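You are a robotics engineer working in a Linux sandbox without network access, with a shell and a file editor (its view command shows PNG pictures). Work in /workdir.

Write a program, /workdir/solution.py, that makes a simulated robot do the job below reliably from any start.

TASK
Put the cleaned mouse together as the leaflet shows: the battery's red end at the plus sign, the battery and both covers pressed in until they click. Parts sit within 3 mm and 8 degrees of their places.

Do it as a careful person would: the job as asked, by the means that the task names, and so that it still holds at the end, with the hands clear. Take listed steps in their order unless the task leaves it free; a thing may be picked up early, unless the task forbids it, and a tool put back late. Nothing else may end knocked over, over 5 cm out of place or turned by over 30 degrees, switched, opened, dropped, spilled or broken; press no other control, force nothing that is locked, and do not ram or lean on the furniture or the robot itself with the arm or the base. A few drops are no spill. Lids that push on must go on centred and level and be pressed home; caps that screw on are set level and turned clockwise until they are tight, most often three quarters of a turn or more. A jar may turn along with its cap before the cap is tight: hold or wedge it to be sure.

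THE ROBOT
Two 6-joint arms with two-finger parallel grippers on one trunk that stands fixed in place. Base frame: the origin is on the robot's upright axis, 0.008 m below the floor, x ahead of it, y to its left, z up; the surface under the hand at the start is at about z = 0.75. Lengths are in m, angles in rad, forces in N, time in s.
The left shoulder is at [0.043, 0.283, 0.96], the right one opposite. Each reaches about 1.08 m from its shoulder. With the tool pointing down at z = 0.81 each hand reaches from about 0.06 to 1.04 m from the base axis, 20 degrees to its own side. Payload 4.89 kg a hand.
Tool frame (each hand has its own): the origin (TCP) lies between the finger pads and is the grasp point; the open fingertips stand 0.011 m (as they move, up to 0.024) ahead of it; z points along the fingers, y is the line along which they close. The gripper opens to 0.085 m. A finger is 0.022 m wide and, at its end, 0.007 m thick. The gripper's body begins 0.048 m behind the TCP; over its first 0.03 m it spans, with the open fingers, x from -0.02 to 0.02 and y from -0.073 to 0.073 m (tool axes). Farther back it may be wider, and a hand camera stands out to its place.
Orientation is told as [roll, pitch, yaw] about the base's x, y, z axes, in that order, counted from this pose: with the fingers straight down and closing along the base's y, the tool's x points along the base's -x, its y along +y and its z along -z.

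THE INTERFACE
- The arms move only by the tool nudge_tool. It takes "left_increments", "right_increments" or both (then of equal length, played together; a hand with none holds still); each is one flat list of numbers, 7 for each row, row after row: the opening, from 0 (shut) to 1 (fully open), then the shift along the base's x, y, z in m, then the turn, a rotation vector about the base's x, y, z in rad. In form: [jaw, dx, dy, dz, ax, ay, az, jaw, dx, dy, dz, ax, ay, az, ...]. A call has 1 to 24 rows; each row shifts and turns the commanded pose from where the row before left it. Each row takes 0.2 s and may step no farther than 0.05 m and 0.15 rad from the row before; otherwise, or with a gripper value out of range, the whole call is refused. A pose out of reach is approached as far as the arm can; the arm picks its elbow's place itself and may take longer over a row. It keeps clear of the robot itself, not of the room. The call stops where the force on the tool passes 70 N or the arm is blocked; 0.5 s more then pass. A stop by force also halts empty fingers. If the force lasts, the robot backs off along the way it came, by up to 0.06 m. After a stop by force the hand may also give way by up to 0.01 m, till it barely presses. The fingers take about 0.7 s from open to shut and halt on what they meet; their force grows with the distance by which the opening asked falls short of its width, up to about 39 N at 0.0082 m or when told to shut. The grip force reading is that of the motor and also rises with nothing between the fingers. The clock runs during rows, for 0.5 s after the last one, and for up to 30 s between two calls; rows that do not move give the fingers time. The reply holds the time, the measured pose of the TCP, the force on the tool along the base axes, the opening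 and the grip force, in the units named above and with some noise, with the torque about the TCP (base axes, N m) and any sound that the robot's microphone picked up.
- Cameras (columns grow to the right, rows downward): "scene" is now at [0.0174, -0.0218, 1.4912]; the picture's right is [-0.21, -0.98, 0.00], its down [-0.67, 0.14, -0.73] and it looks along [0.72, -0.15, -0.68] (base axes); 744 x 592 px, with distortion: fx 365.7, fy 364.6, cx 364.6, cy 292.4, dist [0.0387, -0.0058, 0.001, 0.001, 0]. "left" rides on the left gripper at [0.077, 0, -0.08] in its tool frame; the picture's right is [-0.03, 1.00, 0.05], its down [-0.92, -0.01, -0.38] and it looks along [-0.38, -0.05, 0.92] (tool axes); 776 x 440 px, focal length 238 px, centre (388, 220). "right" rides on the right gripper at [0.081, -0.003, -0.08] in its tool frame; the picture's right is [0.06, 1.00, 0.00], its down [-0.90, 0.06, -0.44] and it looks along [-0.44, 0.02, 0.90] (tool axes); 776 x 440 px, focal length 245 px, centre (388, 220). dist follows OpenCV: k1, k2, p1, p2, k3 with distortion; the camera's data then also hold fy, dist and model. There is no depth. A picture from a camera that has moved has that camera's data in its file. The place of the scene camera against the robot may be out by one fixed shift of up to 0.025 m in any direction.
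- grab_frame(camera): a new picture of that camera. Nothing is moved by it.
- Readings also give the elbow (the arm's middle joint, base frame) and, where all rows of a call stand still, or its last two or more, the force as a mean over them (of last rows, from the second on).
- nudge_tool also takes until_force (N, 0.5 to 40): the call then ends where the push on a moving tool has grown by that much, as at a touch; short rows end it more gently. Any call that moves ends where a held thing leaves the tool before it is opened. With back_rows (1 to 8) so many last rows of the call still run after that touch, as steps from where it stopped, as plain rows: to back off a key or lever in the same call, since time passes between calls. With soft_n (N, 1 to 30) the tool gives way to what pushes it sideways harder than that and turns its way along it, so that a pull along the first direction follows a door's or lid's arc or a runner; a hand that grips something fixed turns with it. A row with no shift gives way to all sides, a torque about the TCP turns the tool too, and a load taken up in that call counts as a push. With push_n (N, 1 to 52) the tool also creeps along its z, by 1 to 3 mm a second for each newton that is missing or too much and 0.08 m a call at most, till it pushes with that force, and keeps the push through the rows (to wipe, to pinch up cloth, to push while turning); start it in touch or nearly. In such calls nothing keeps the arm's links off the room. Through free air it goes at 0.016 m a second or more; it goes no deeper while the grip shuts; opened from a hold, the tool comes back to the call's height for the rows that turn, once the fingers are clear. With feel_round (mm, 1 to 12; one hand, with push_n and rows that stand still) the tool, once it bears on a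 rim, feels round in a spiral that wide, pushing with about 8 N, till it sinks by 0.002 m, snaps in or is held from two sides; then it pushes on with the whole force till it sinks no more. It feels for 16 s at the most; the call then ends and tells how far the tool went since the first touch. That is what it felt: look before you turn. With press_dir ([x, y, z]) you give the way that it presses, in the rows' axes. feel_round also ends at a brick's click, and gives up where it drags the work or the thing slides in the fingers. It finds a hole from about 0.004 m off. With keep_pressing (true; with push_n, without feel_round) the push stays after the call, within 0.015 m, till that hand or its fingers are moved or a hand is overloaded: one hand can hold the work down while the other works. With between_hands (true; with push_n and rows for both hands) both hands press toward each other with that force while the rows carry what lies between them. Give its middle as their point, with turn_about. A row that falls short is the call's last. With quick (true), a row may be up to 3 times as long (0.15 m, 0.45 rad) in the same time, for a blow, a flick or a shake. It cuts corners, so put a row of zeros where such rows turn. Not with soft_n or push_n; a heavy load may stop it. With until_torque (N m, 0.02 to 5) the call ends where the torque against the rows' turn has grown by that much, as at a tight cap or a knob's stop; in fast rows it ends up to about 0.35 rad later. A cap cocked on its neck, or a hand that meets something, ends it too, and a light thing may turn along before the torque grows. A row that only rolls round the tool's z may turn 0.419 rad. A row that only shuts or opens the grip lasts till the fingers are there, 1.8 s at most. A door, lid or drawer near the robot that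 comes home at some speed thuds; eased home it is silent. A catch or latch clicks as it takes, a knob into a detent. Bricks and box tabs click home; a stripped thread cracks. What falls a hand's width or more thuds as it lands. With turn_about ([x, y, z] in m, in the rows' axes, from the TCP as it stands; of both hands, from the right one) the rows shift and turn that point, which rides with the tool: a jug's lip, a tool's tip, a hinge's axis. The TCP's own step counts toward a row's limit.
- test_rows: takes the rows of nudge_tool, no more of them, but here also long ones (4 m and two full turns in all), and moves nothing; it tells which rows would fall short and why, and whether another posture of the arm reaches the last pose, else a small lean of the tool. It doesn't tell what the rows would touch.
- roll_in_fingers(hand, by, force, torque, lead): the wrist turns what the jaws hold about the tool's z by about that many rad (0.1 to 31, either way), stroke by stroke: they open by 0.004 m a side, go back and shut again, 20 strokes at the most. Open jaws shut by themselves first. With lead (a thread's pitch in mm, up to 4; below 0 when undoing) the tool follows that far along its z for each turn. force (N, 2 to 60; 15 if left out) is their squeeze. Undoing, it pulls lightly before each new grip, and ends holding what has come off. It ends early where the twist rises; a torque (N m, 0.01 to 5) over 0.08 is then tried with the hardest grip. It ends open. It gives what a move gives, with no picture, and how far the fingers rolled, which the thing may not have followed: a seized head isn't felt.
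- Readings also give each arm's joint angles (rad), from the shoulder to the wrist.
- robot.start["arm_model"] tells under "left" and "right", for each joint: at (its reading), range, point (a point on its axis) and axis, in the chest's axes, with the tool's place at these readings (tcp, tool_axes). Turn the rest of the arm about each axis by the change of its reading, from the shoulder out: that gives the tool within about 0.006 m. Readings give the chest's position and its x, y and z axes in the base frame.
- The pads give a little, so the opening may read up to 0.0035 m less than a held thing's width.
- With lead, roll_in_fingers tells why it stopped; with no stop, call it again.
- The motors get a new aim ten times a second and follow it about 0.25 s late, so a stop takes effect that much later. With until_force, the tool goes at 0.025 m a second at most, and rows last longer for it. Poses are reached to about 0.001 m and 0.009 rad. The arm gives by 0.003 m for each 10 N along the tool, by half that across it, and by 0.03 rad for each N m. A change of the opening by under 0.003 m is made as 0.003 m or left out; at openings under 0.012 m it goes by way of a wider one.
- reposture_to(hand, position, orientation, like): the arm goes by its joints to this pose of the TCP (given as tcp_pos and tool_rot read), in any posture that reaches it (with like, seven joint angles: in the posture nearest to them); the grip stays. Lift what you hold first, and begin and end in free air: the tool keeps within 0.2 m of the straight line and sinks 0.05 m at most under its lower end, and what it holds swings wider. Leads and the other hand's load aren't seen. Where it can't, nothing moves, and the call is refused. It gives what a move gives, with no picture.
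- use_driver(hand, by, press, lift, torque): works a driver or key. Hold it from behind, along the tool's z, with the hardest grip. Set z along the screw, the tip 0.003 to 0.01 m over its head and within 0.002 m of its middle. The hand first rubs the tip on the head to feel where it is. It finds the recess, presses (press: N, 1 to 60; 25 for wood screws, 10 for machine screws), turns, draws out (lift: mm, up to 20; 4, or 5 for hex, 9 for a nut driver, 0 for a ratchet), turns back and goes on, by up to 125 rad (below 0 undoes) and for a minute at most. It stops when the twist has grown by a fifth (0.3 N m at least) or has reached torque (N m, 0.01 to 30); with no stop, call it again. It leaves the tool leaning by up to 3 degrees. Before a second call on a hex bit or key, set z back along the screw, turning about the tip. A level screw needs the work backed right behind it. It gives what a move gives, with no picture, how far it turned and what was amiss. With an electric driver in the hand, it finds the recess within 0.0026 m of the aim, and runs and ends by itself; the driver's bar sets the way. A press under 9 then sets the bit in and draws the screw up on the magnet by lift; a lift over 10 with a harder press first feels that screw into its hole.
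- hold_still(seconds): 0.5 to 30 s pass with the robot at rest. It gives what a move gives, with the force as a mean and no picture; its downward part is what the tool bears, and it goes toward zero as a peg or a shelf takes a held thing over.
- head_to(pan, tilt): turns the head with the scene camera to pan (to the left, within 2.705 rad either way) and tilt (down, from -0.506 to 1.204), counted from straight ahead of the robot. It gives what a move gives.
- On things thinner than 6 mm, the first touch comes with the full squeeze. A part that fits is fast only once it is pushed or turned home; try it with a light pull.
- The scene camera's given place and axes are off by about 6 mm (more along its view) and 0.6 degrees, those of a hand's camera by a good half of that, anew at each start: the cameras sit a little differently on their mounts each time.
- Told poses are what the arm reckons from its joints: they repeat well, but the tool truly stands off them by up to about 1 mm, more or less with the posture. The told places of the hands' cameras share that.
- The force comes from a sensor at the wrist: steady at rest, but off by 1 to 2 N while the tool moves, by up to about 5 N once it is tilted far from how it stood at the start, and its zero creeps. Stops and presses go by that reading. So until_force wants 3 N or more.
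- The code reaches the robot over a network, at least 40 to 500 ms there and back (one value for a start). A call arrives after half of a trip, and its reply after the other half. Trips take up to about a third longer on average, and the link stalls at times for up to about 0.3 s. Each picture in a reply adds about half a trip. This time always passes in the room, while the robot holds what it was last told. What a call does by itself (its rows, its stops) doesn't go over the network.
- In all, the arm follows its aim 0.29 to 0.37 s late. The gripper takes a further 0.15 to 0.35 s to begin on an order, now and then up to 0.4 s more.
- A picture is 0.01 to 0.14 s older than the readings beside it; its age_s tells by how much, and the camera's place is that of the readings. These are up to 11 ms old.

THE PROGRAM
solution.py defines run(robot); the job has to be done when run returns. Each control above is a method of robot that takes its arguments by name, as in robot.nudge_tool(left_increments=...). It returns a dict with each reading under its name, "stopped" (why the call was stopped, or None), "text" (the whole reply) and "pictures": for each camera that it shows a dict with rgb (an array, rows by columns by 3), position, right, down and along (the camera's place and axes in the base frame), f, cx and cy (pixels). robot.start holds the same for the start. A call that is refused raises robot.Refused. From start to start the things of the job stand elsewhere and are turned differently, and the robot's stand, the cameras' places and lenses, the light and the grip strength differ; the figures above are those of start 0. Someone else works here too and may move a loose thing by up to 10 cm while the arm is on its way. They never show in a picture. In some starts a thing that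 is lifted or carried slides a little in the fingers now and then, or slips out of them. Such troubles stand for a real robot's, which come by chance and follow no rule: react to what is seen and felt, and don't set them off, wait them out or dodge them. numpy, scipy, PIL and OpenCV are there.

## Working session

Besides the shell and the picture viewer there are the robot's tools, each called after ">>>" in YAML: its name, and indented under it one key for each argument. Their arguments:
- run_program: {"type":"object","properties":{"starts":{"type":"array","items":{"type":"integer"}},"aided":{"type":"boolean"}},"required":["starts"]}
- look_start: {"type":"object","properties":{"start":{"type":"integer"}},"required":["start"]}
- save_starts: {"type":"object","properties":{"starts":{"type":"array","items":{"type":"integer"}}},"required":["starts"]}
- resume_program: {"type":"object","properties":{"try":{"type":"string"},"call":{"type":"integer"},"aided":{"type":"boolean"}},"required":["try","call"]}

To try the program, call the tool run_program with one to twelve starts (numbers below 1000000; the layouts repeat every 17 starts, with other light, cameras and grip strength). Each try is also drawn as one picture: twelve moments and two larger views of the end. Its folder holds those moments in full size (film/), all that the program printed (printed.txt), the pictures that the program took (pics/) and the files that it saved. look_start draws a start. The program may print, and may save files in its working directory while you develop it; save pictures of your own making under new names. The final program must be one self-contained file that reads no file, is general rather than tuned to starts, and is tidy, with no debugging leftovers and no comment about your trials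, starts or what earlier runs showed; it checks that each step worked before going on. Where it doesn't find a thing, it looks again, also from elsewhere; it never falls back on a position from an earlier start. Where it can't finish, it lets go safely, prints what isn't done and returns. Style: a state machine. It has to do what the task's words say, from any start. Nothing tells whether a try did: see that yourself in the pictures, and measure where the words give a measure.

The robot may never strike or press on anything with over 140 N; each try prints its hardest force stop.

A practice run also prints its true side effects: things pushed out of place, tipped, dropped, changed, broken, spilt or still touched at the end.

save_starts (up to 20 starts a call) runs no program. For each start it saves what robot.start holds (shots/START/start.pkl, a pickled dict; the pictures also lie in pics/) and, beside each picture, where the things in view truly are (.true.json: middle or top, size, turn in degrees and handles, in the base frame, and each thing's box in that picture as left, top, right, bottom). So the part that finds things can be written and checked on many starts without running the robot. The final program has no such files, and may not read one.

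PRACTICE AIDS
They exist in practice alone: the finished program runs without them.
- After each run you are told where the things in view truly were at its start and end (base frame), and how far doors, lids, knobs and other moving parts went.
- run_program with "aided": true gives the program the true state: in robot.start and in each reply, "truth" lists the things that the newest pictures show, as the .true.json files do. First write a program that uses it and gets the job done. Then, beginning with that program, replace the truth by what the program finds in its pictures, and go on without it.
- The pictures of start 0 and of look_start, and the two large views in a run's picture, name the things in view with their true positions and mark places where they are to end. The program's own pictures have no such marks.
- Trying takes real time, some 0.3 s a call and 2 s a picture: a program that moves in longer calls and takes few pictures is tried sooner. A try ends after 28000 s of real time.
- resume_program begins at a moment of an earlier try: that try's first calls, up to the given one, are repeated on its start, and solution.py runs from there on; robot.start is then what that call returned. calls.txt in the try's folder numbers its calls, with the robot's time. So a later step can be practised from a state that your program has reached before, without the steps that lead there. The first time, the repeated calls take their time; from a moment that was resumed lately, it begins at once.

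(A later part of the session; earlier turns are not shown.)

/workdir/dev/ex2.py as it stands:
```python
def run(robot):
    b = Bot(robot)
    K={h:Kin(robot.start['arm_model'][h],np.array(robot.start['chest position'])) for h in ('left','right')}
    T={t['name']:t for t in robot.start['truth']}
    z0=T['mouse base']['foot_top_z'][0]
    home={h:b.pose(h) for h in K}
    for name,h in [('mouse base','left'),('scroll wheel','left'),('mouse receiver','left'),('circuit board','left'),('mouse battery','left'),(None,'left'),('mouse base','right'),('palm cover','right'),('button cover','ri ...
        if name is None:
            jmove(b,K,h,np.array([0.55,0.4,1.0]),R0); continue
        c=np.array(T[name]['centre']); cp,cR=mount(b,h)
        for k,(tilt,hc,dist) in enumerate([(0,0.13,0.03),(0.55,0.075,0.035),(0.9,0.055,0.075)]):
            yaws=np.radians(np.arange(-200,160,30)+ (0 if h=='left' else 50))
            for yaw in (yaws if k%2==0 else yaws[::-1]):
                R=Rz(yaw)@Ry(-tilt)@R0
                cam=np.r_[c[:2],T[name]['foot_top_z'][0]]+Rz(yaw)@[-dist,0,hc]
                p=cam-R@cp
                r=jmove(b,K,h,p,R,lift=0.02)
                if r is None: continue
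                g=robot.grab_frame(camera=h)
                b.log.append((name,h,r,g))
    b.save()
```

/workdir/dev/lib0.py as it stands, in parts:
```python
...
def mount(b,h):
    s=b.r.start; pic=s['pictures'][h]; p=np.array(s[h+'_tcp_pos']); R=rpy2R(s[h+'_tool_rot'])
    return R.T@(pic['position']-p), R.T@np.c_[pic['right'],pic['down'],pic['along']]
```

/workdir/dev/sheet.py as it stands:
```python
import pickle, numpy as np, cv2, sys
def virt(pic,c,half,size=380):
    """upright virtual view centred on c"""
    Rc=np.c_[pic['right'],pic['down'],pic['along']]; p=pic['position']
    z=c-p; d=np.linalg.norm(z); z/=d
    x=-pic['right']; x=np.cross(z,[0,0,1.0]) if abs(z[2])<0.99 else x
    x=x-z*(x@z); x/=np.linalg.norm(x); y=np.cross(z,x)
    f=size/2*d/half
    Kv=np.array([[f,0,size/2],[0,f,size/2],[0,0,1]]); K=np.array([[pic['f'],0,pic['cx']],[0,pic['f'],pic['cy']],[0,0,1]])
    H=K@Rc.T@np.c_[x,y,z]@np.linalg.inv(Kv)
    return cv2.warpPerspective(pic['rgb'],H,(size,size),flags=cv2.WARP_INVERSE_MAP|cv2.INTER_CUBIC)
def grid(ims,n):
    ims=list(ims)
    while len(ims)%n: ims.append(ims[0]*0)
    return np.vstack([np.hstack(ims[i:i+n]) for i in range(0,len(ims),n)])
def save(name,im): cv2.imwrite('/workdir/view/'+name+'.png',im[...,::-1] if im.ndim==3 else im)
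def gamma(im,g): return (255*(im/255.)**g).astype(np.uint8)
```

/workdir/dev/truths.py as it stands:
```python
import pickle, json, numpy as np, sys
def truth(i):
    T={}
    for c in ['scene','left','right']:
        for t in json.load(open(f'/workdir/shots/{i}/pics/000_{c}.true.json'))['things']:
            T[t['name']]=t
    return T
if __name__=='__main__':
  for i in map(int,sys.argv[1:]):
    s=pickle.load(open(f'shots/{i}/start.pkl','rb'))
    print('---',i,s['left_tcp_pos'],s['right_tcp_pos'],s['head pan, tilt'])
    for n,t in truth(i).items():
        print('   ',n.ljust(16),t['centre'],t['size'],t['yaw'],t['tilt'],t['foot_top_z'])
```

View /workdir/view/a.png

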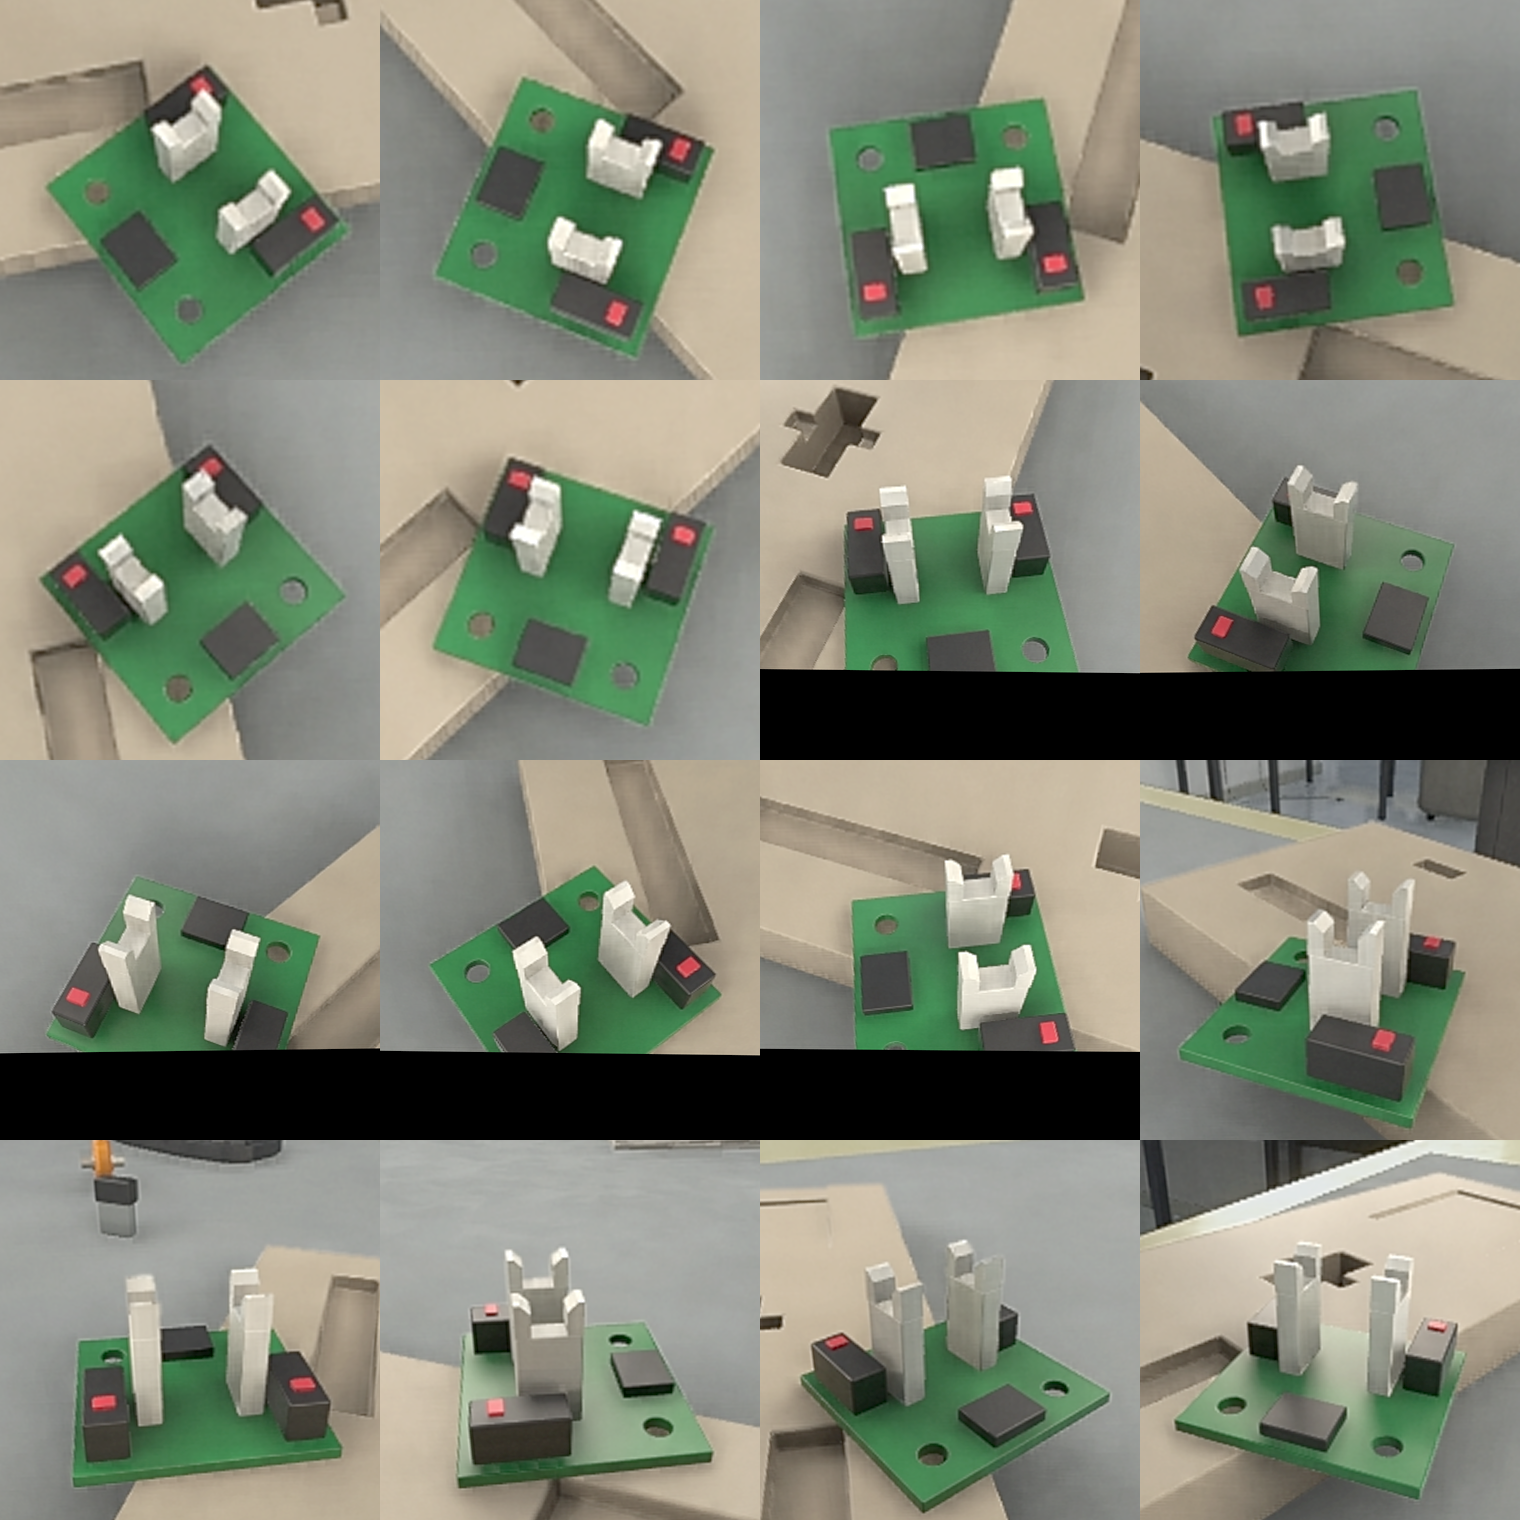

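View /workdir/view/b.png

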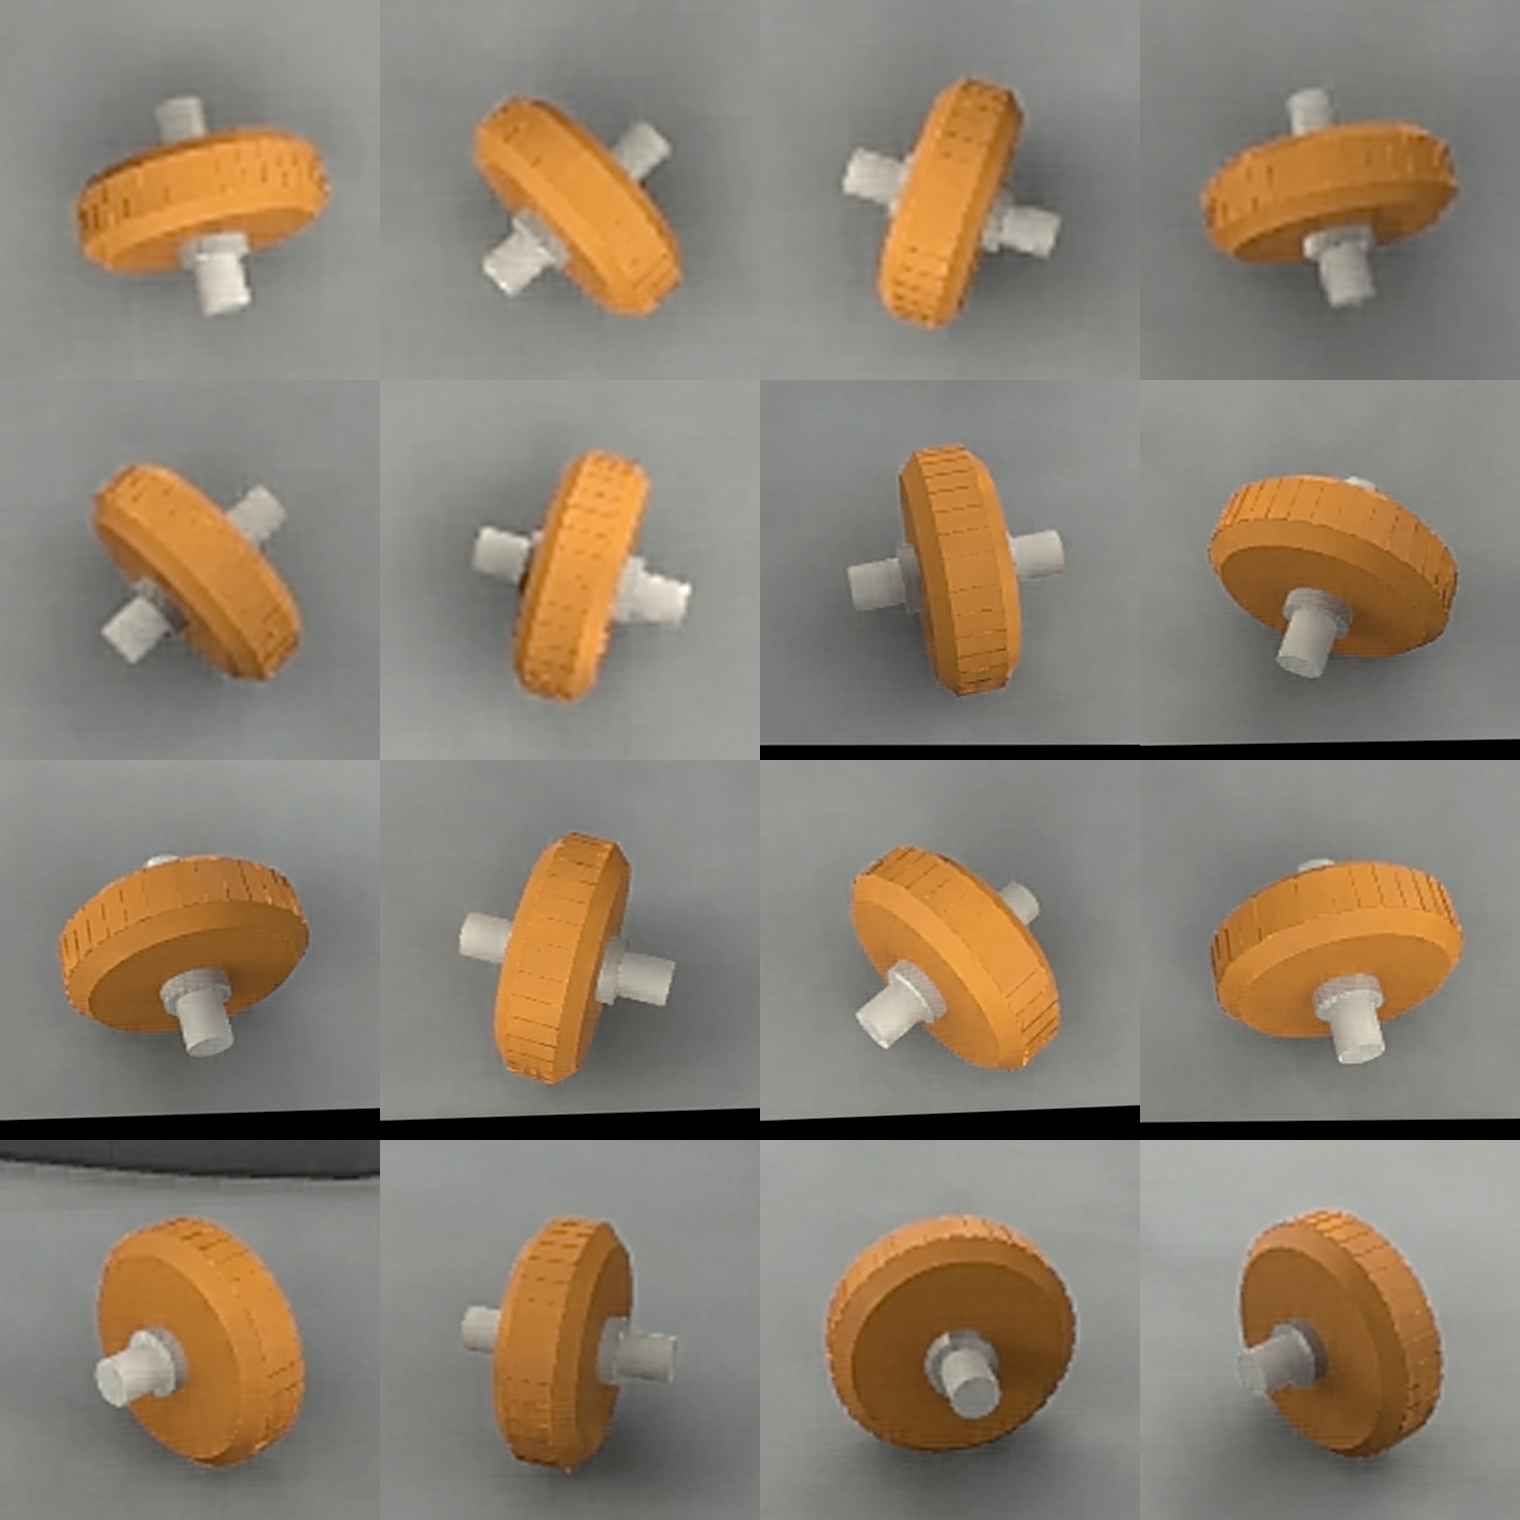

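View /workdir/view/c.png

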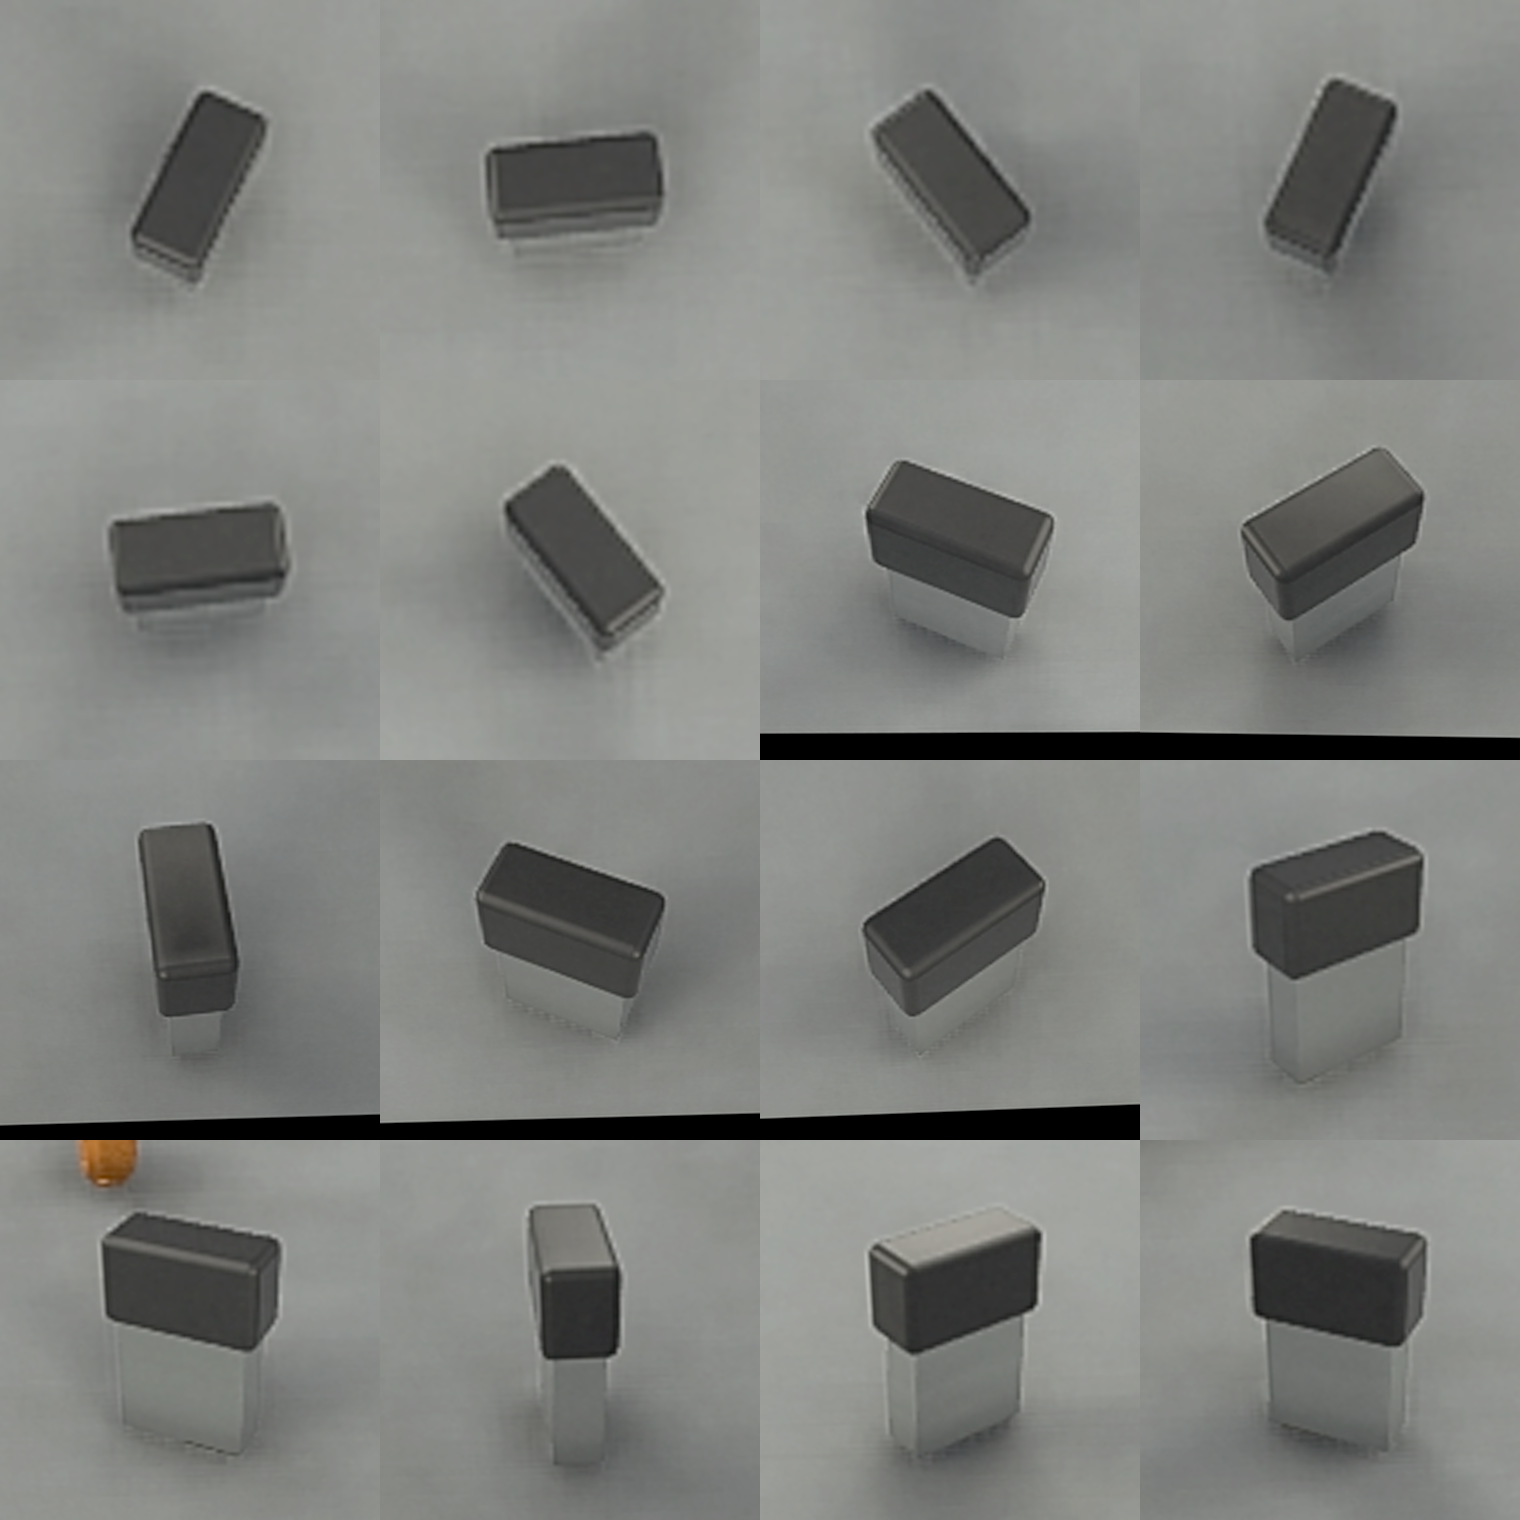

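View /workdir/view/d.png

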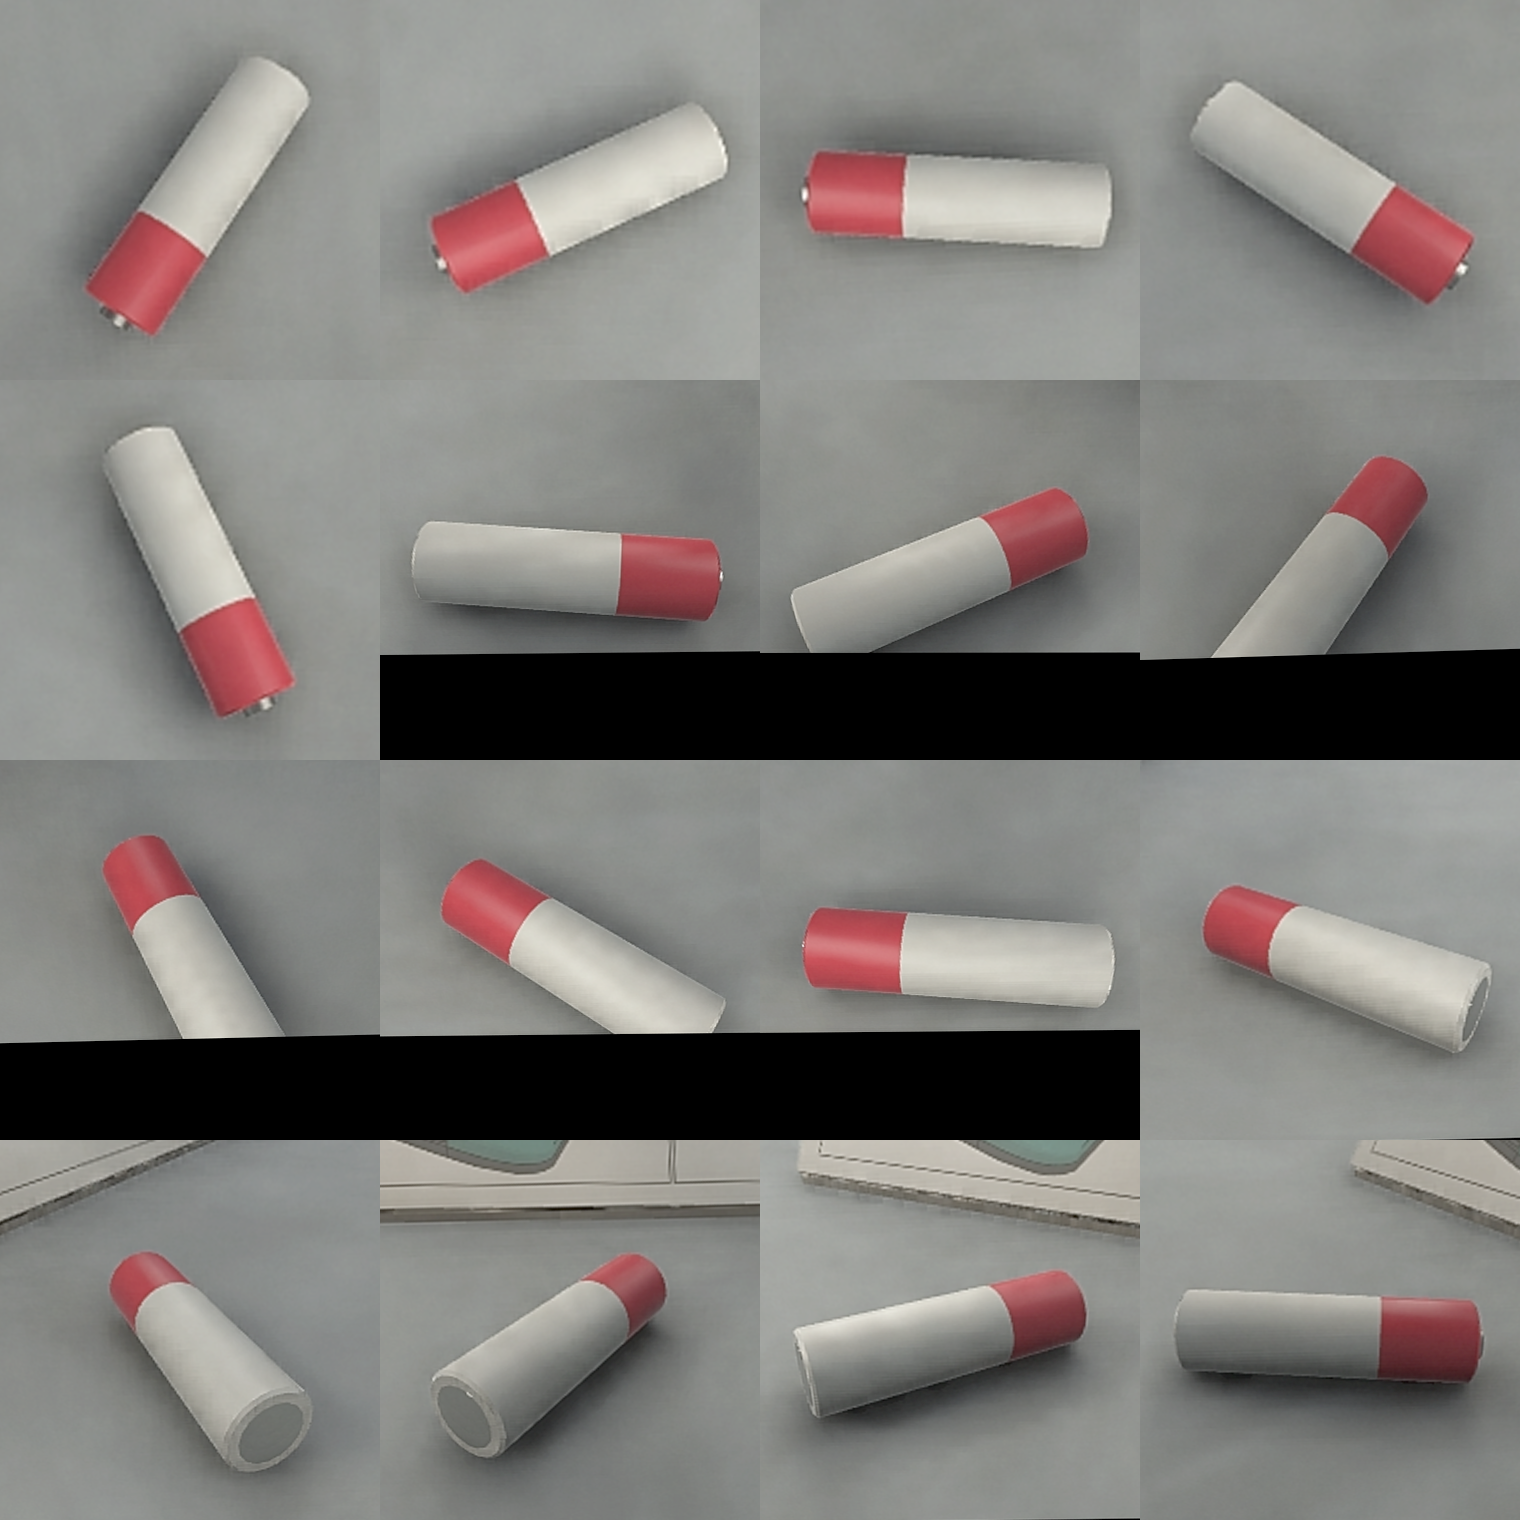

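View /workdir/view/e.png

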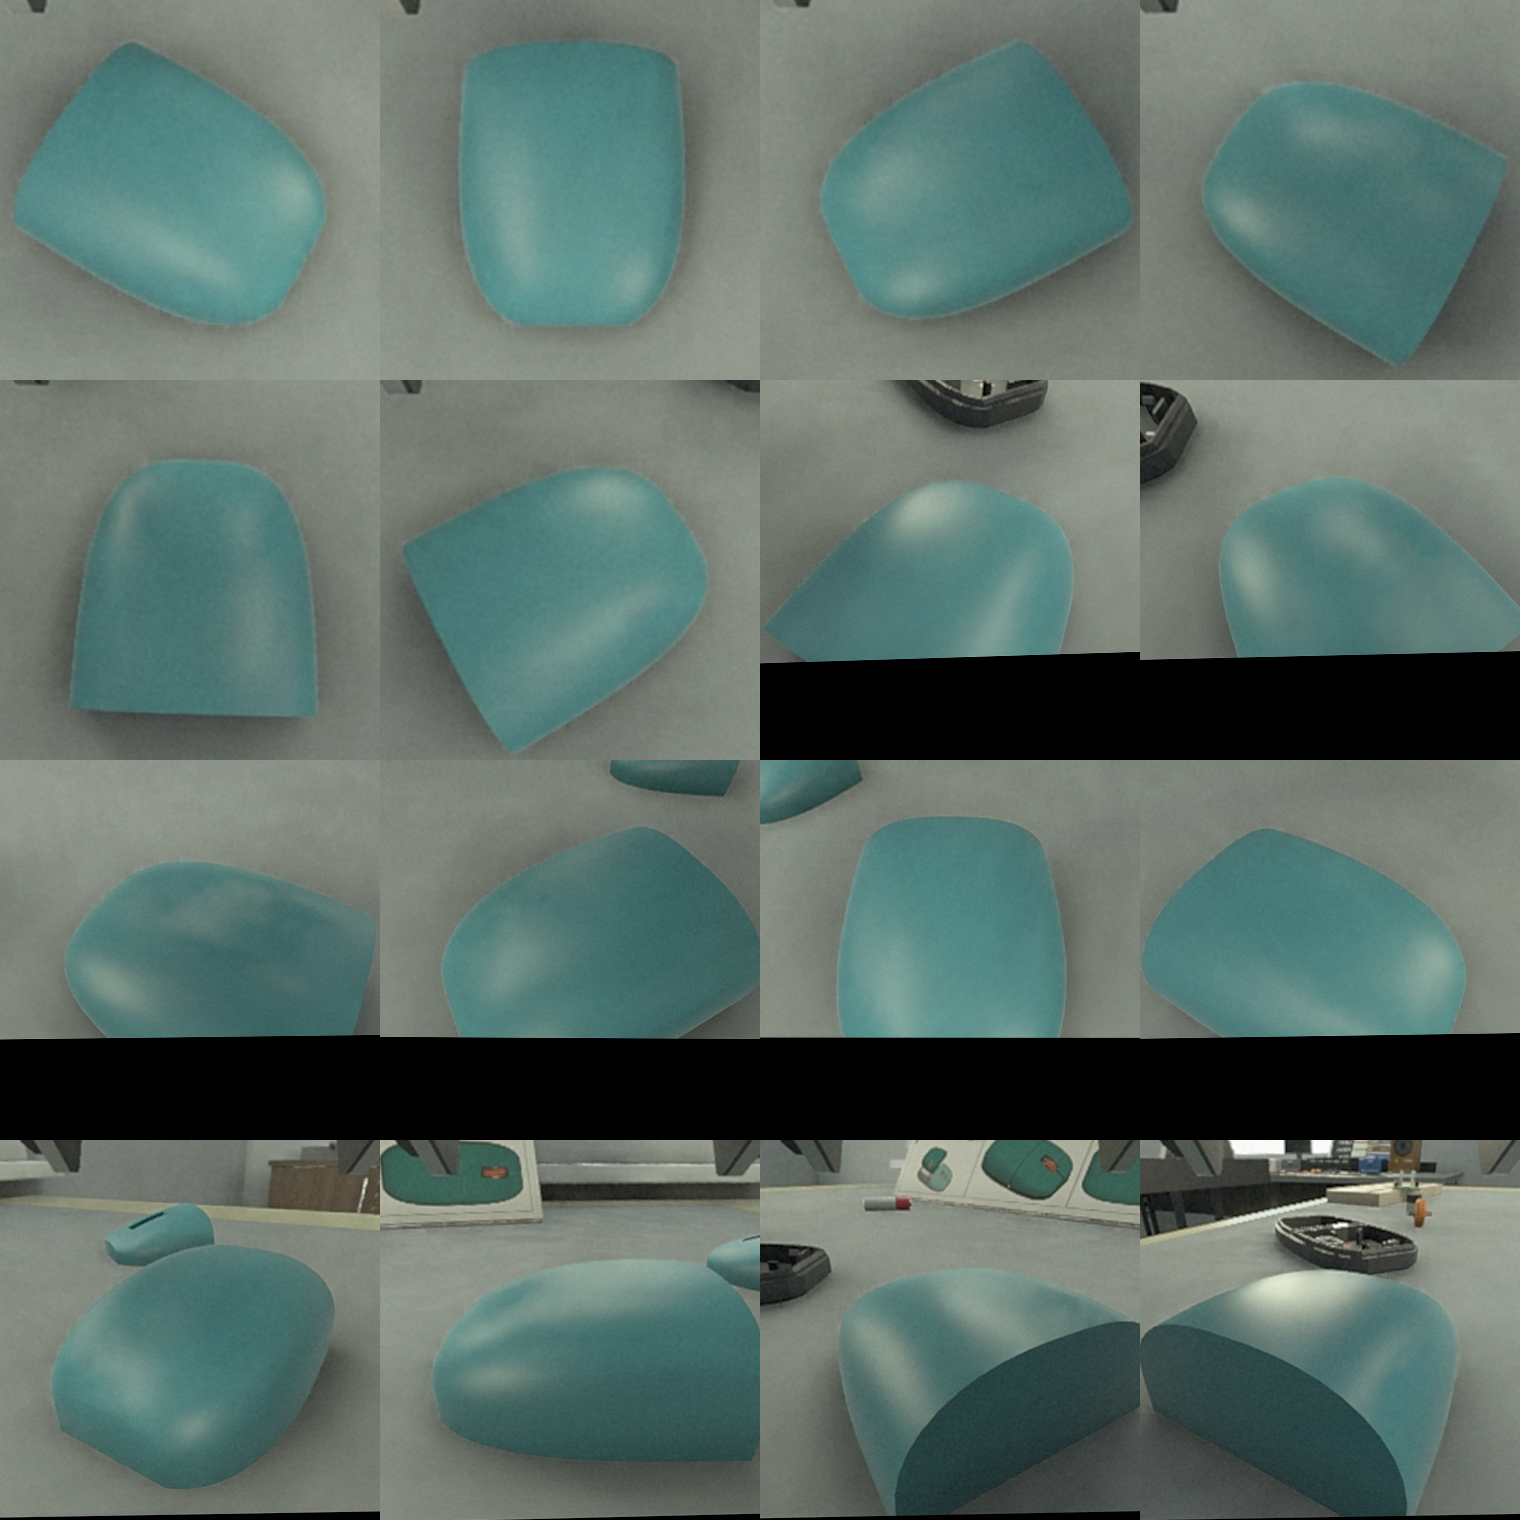

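View /workdir/view/f.png

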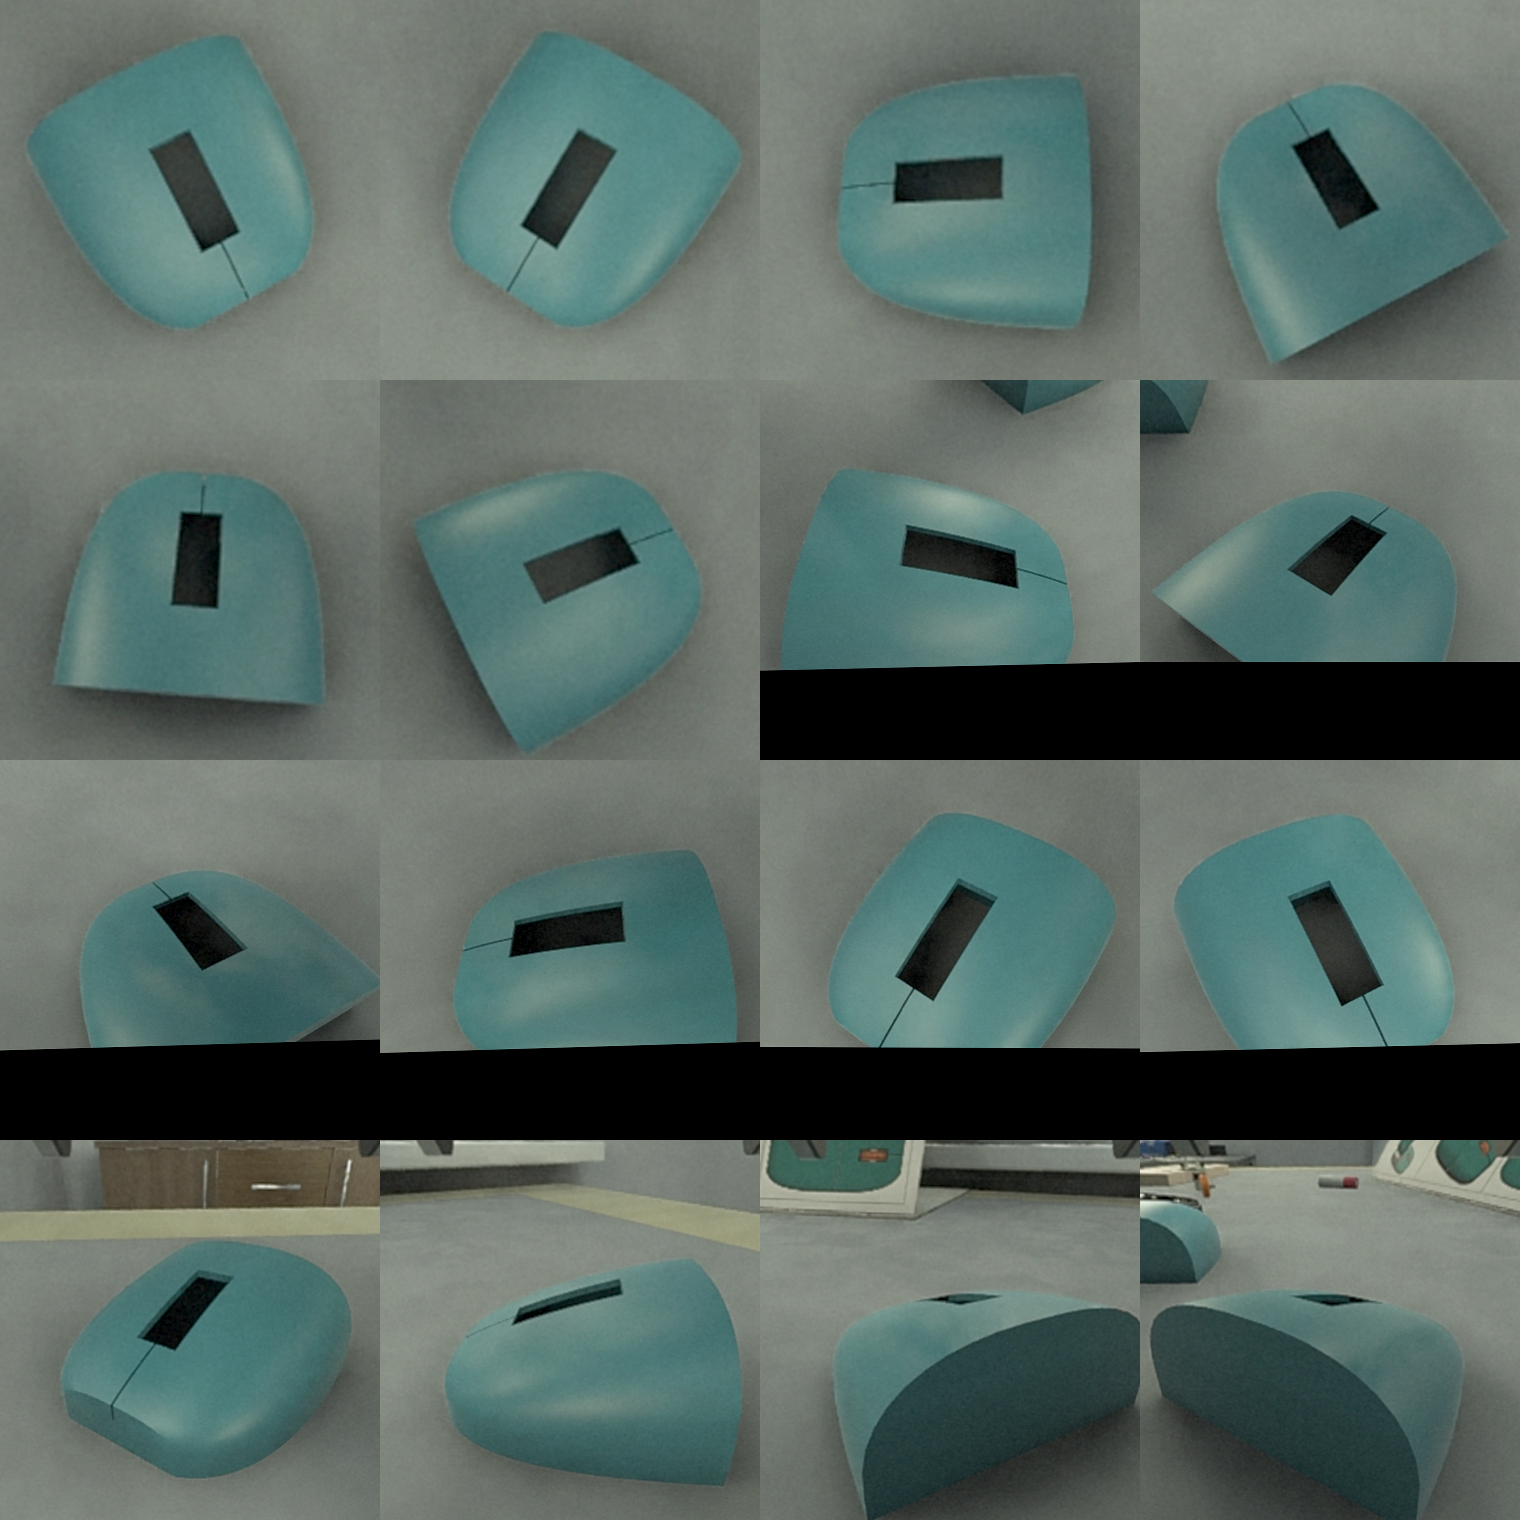

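```bash
cd /workdir
cat > dev/cal0.py <<'EOF'
import sys; sys.path.insert(0,'/workdir/dev')
from sheet import *
from truths import truth
from scipy.optimize import least_squares
from scipy.spatial.transform import Rotation as Rot
L=pickle.load(open('runs/004_start7/log.pkl','rb')); T=truth(7)
def cam(pic,x):
    R=Rot.from_matrix(np.c_[pic['right'],pic['down'],pic['along']]).as_matrix()
    return pic['position']+R@x[:3], R@Rot.from_rotvec(x[3:6]).as_matrix()
def proj(pic,x,P):
    p,R=cam(pic,x); q=(P-p)@R
    return q[...,:2]/q[...,2:]*pic['f']+[pic['cx'],pic['cy']]
out={}
for h in ('left','right'):
    obs=[]
    for l in L:
        if l[1]!=h: continue
        pic=l[3]['pictures'][h]; im=pic['rgb'].astype(float)+3
        for k,(n,c) in enumerate([('mouse base',np.r_[T['mouse base']['centre'][:2],0.741]+[0.008,0,0]),('scroll wheel',np.array(T['scroll wheel']['centre']))]):
            if k==0 and (l[0]!=n or pic['position'][2]<0.85): continue
            u=proj(pic,np.zeros(6),c)
            m=((im[...,0]>1.6*im[...,1])&(im[...,0]>50)).astype(np.uint8) if k==0 else ((im[...,0]>2*im[...,2])&(im[...,0]>50)).astype(np.uint8)
            nn,lab,st,ce=cv2.connectedComponentsWithStats(m)
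            ok=[i for i in range(1,nn) if st[i,4]>40 and np.linalg.norm(ce[i]-u)<30 and st[i,1]>2 and ce[i][1]<250 and st[i,0]>2 and st[i,0]+st[i,2]<774]
            if ok and np.linalg.norm(c-pic['position'])<0.22: obs.append((pic,k,ce[max(ok,key=lambda i:st[i,4])]))
    f=lambda x: np.concatenate([proj(p,x,x[6+3*k:9+3*k])-u for p,k,u in obs]+[x[:3]/0.01,x[3:6]/0.02])
    s=least_squares(f,np.r_[np.zeros(6),T['mouse base']['centre'],T['scroll wheel']['centre']],loss='soft_l1',f_scale=0.5)
    print(h,len(obs),s.x.round(4),np.median(np.abs(s.fun)))
    out[h]=s.x[:6]
pickle.dump(out,open('dev/cal7.pkl','wb'))
def ortho(n,h,z,hx,hy,ppm,sel):
    c=np.r_[T[n]['centre'][:2],T[n]['foot_top_z'][0]]; R=Rot.from_euler('z',T[n]['yaw'],degrees=True).as_matrix()
    X,Y=np.meshgrid(np.arange(-hx*ppm,hx*ppm)/ppm,-np.arange(-hy*ppm,hy*ppm)/ppm)
    P=np.dstack([X,Y,X*0+z])*1.078e-3@R.T+c
    ims=[]
    for l in [l for l in L if l[0]==n and l[1]==h][sel]:
        pic=l[3]['pictures'][h]; u=proj(pic,out[h],P).astype(np.float32)
        ims.append(cv2.remap(pic['rgb'],u,None,cv2.INTER_CUBIC))
    im=gamma(np.mean(ims,0),0.55)
    ov=im.copy()
    for x in range(-hx//5*5,hx,5):
        cv2.line(ov,((x+hx)*ppm,0),((x+hx)*ppm,im.shape[0]),(0,255,255),1); cv2.putText(im,str(x),((x+hx)*ppm+1,12),0,0.4,(0,0,0)); cv2.putText(ov,str(x),((x+hx)*ppm+1,12),0,0.4,(0,0,0))
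    for y in range(-hy//5*5,hy,5):
        cv2.line(ov,(0,(hy-y)*ppm),(im.shape[1],(hy-y)*ppm),(0,255,255),1); cv2.putText(im,str(y),(0,(hy-y)*ppm),0,0.4,(0,0,0)); cv2.putText(ov,str(y),(0,(hy-y)*ppm),0,0.4,(0,0,0))
    return cv2.addWeighted(im,0.85,ov,0.15,0)
save('a',np.vstack([ortho('mouse base','left',z,62,32,12,slice(0,12)) for z in (2.5,14.5)]))
save('b',np.hstack([ortho('circuit board','left',z,21,21,12,slice(0,12)) for z in (1.6,7.5,21)]))
EOF
python3 dev/cal0.py; python3 -c "
import pickle,glob
for f in sorted(glob.glob('shots/*/start.pkl')):
    s=pickle.load(open(f,'rb'))
    print([k for h in ('left','right') for k in s['pictures'][h] if k in ('dist','fy')], s['pictures']['scene'].get('model'),end=';')
"
```

```text
left 72 [ 5.000e-04  1.500e-03 -9.000e-04  3.800e-03  3.200e-03 -7.900e-03
  7.541e-01 -7.950e-02  7.416e-01  7.703e-01  2.900e-02  7.510e-01] 0.6541746405084581
right 25 [ 1.400e-03 -7.000e-04  1.200e-03 -7.500e-03 -2.800e-03  9.000e-04
  7.547e-01 -8.000e-02  7.438e-01  7.719e-01  2.700e-02  7.531e-01] 0.19571582426783607
[] radial;[] radial;[] radial;[] radial;[] radial;[] radial;[] radial;[] radial;[] radial;[] radial;[] radial;[] radial;[] radial;[] radial;[] radial;[] radial;[] radial;[] radial;[] radial;[] radial;[] radial;[] radial;[] radial;[] radial;[] radial;[] radial;[] radial;[] radial;[] radial;[] radial;[] radial;[] radial;[] radial;[] radial;[] radial;[] radial;[] radial;
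```

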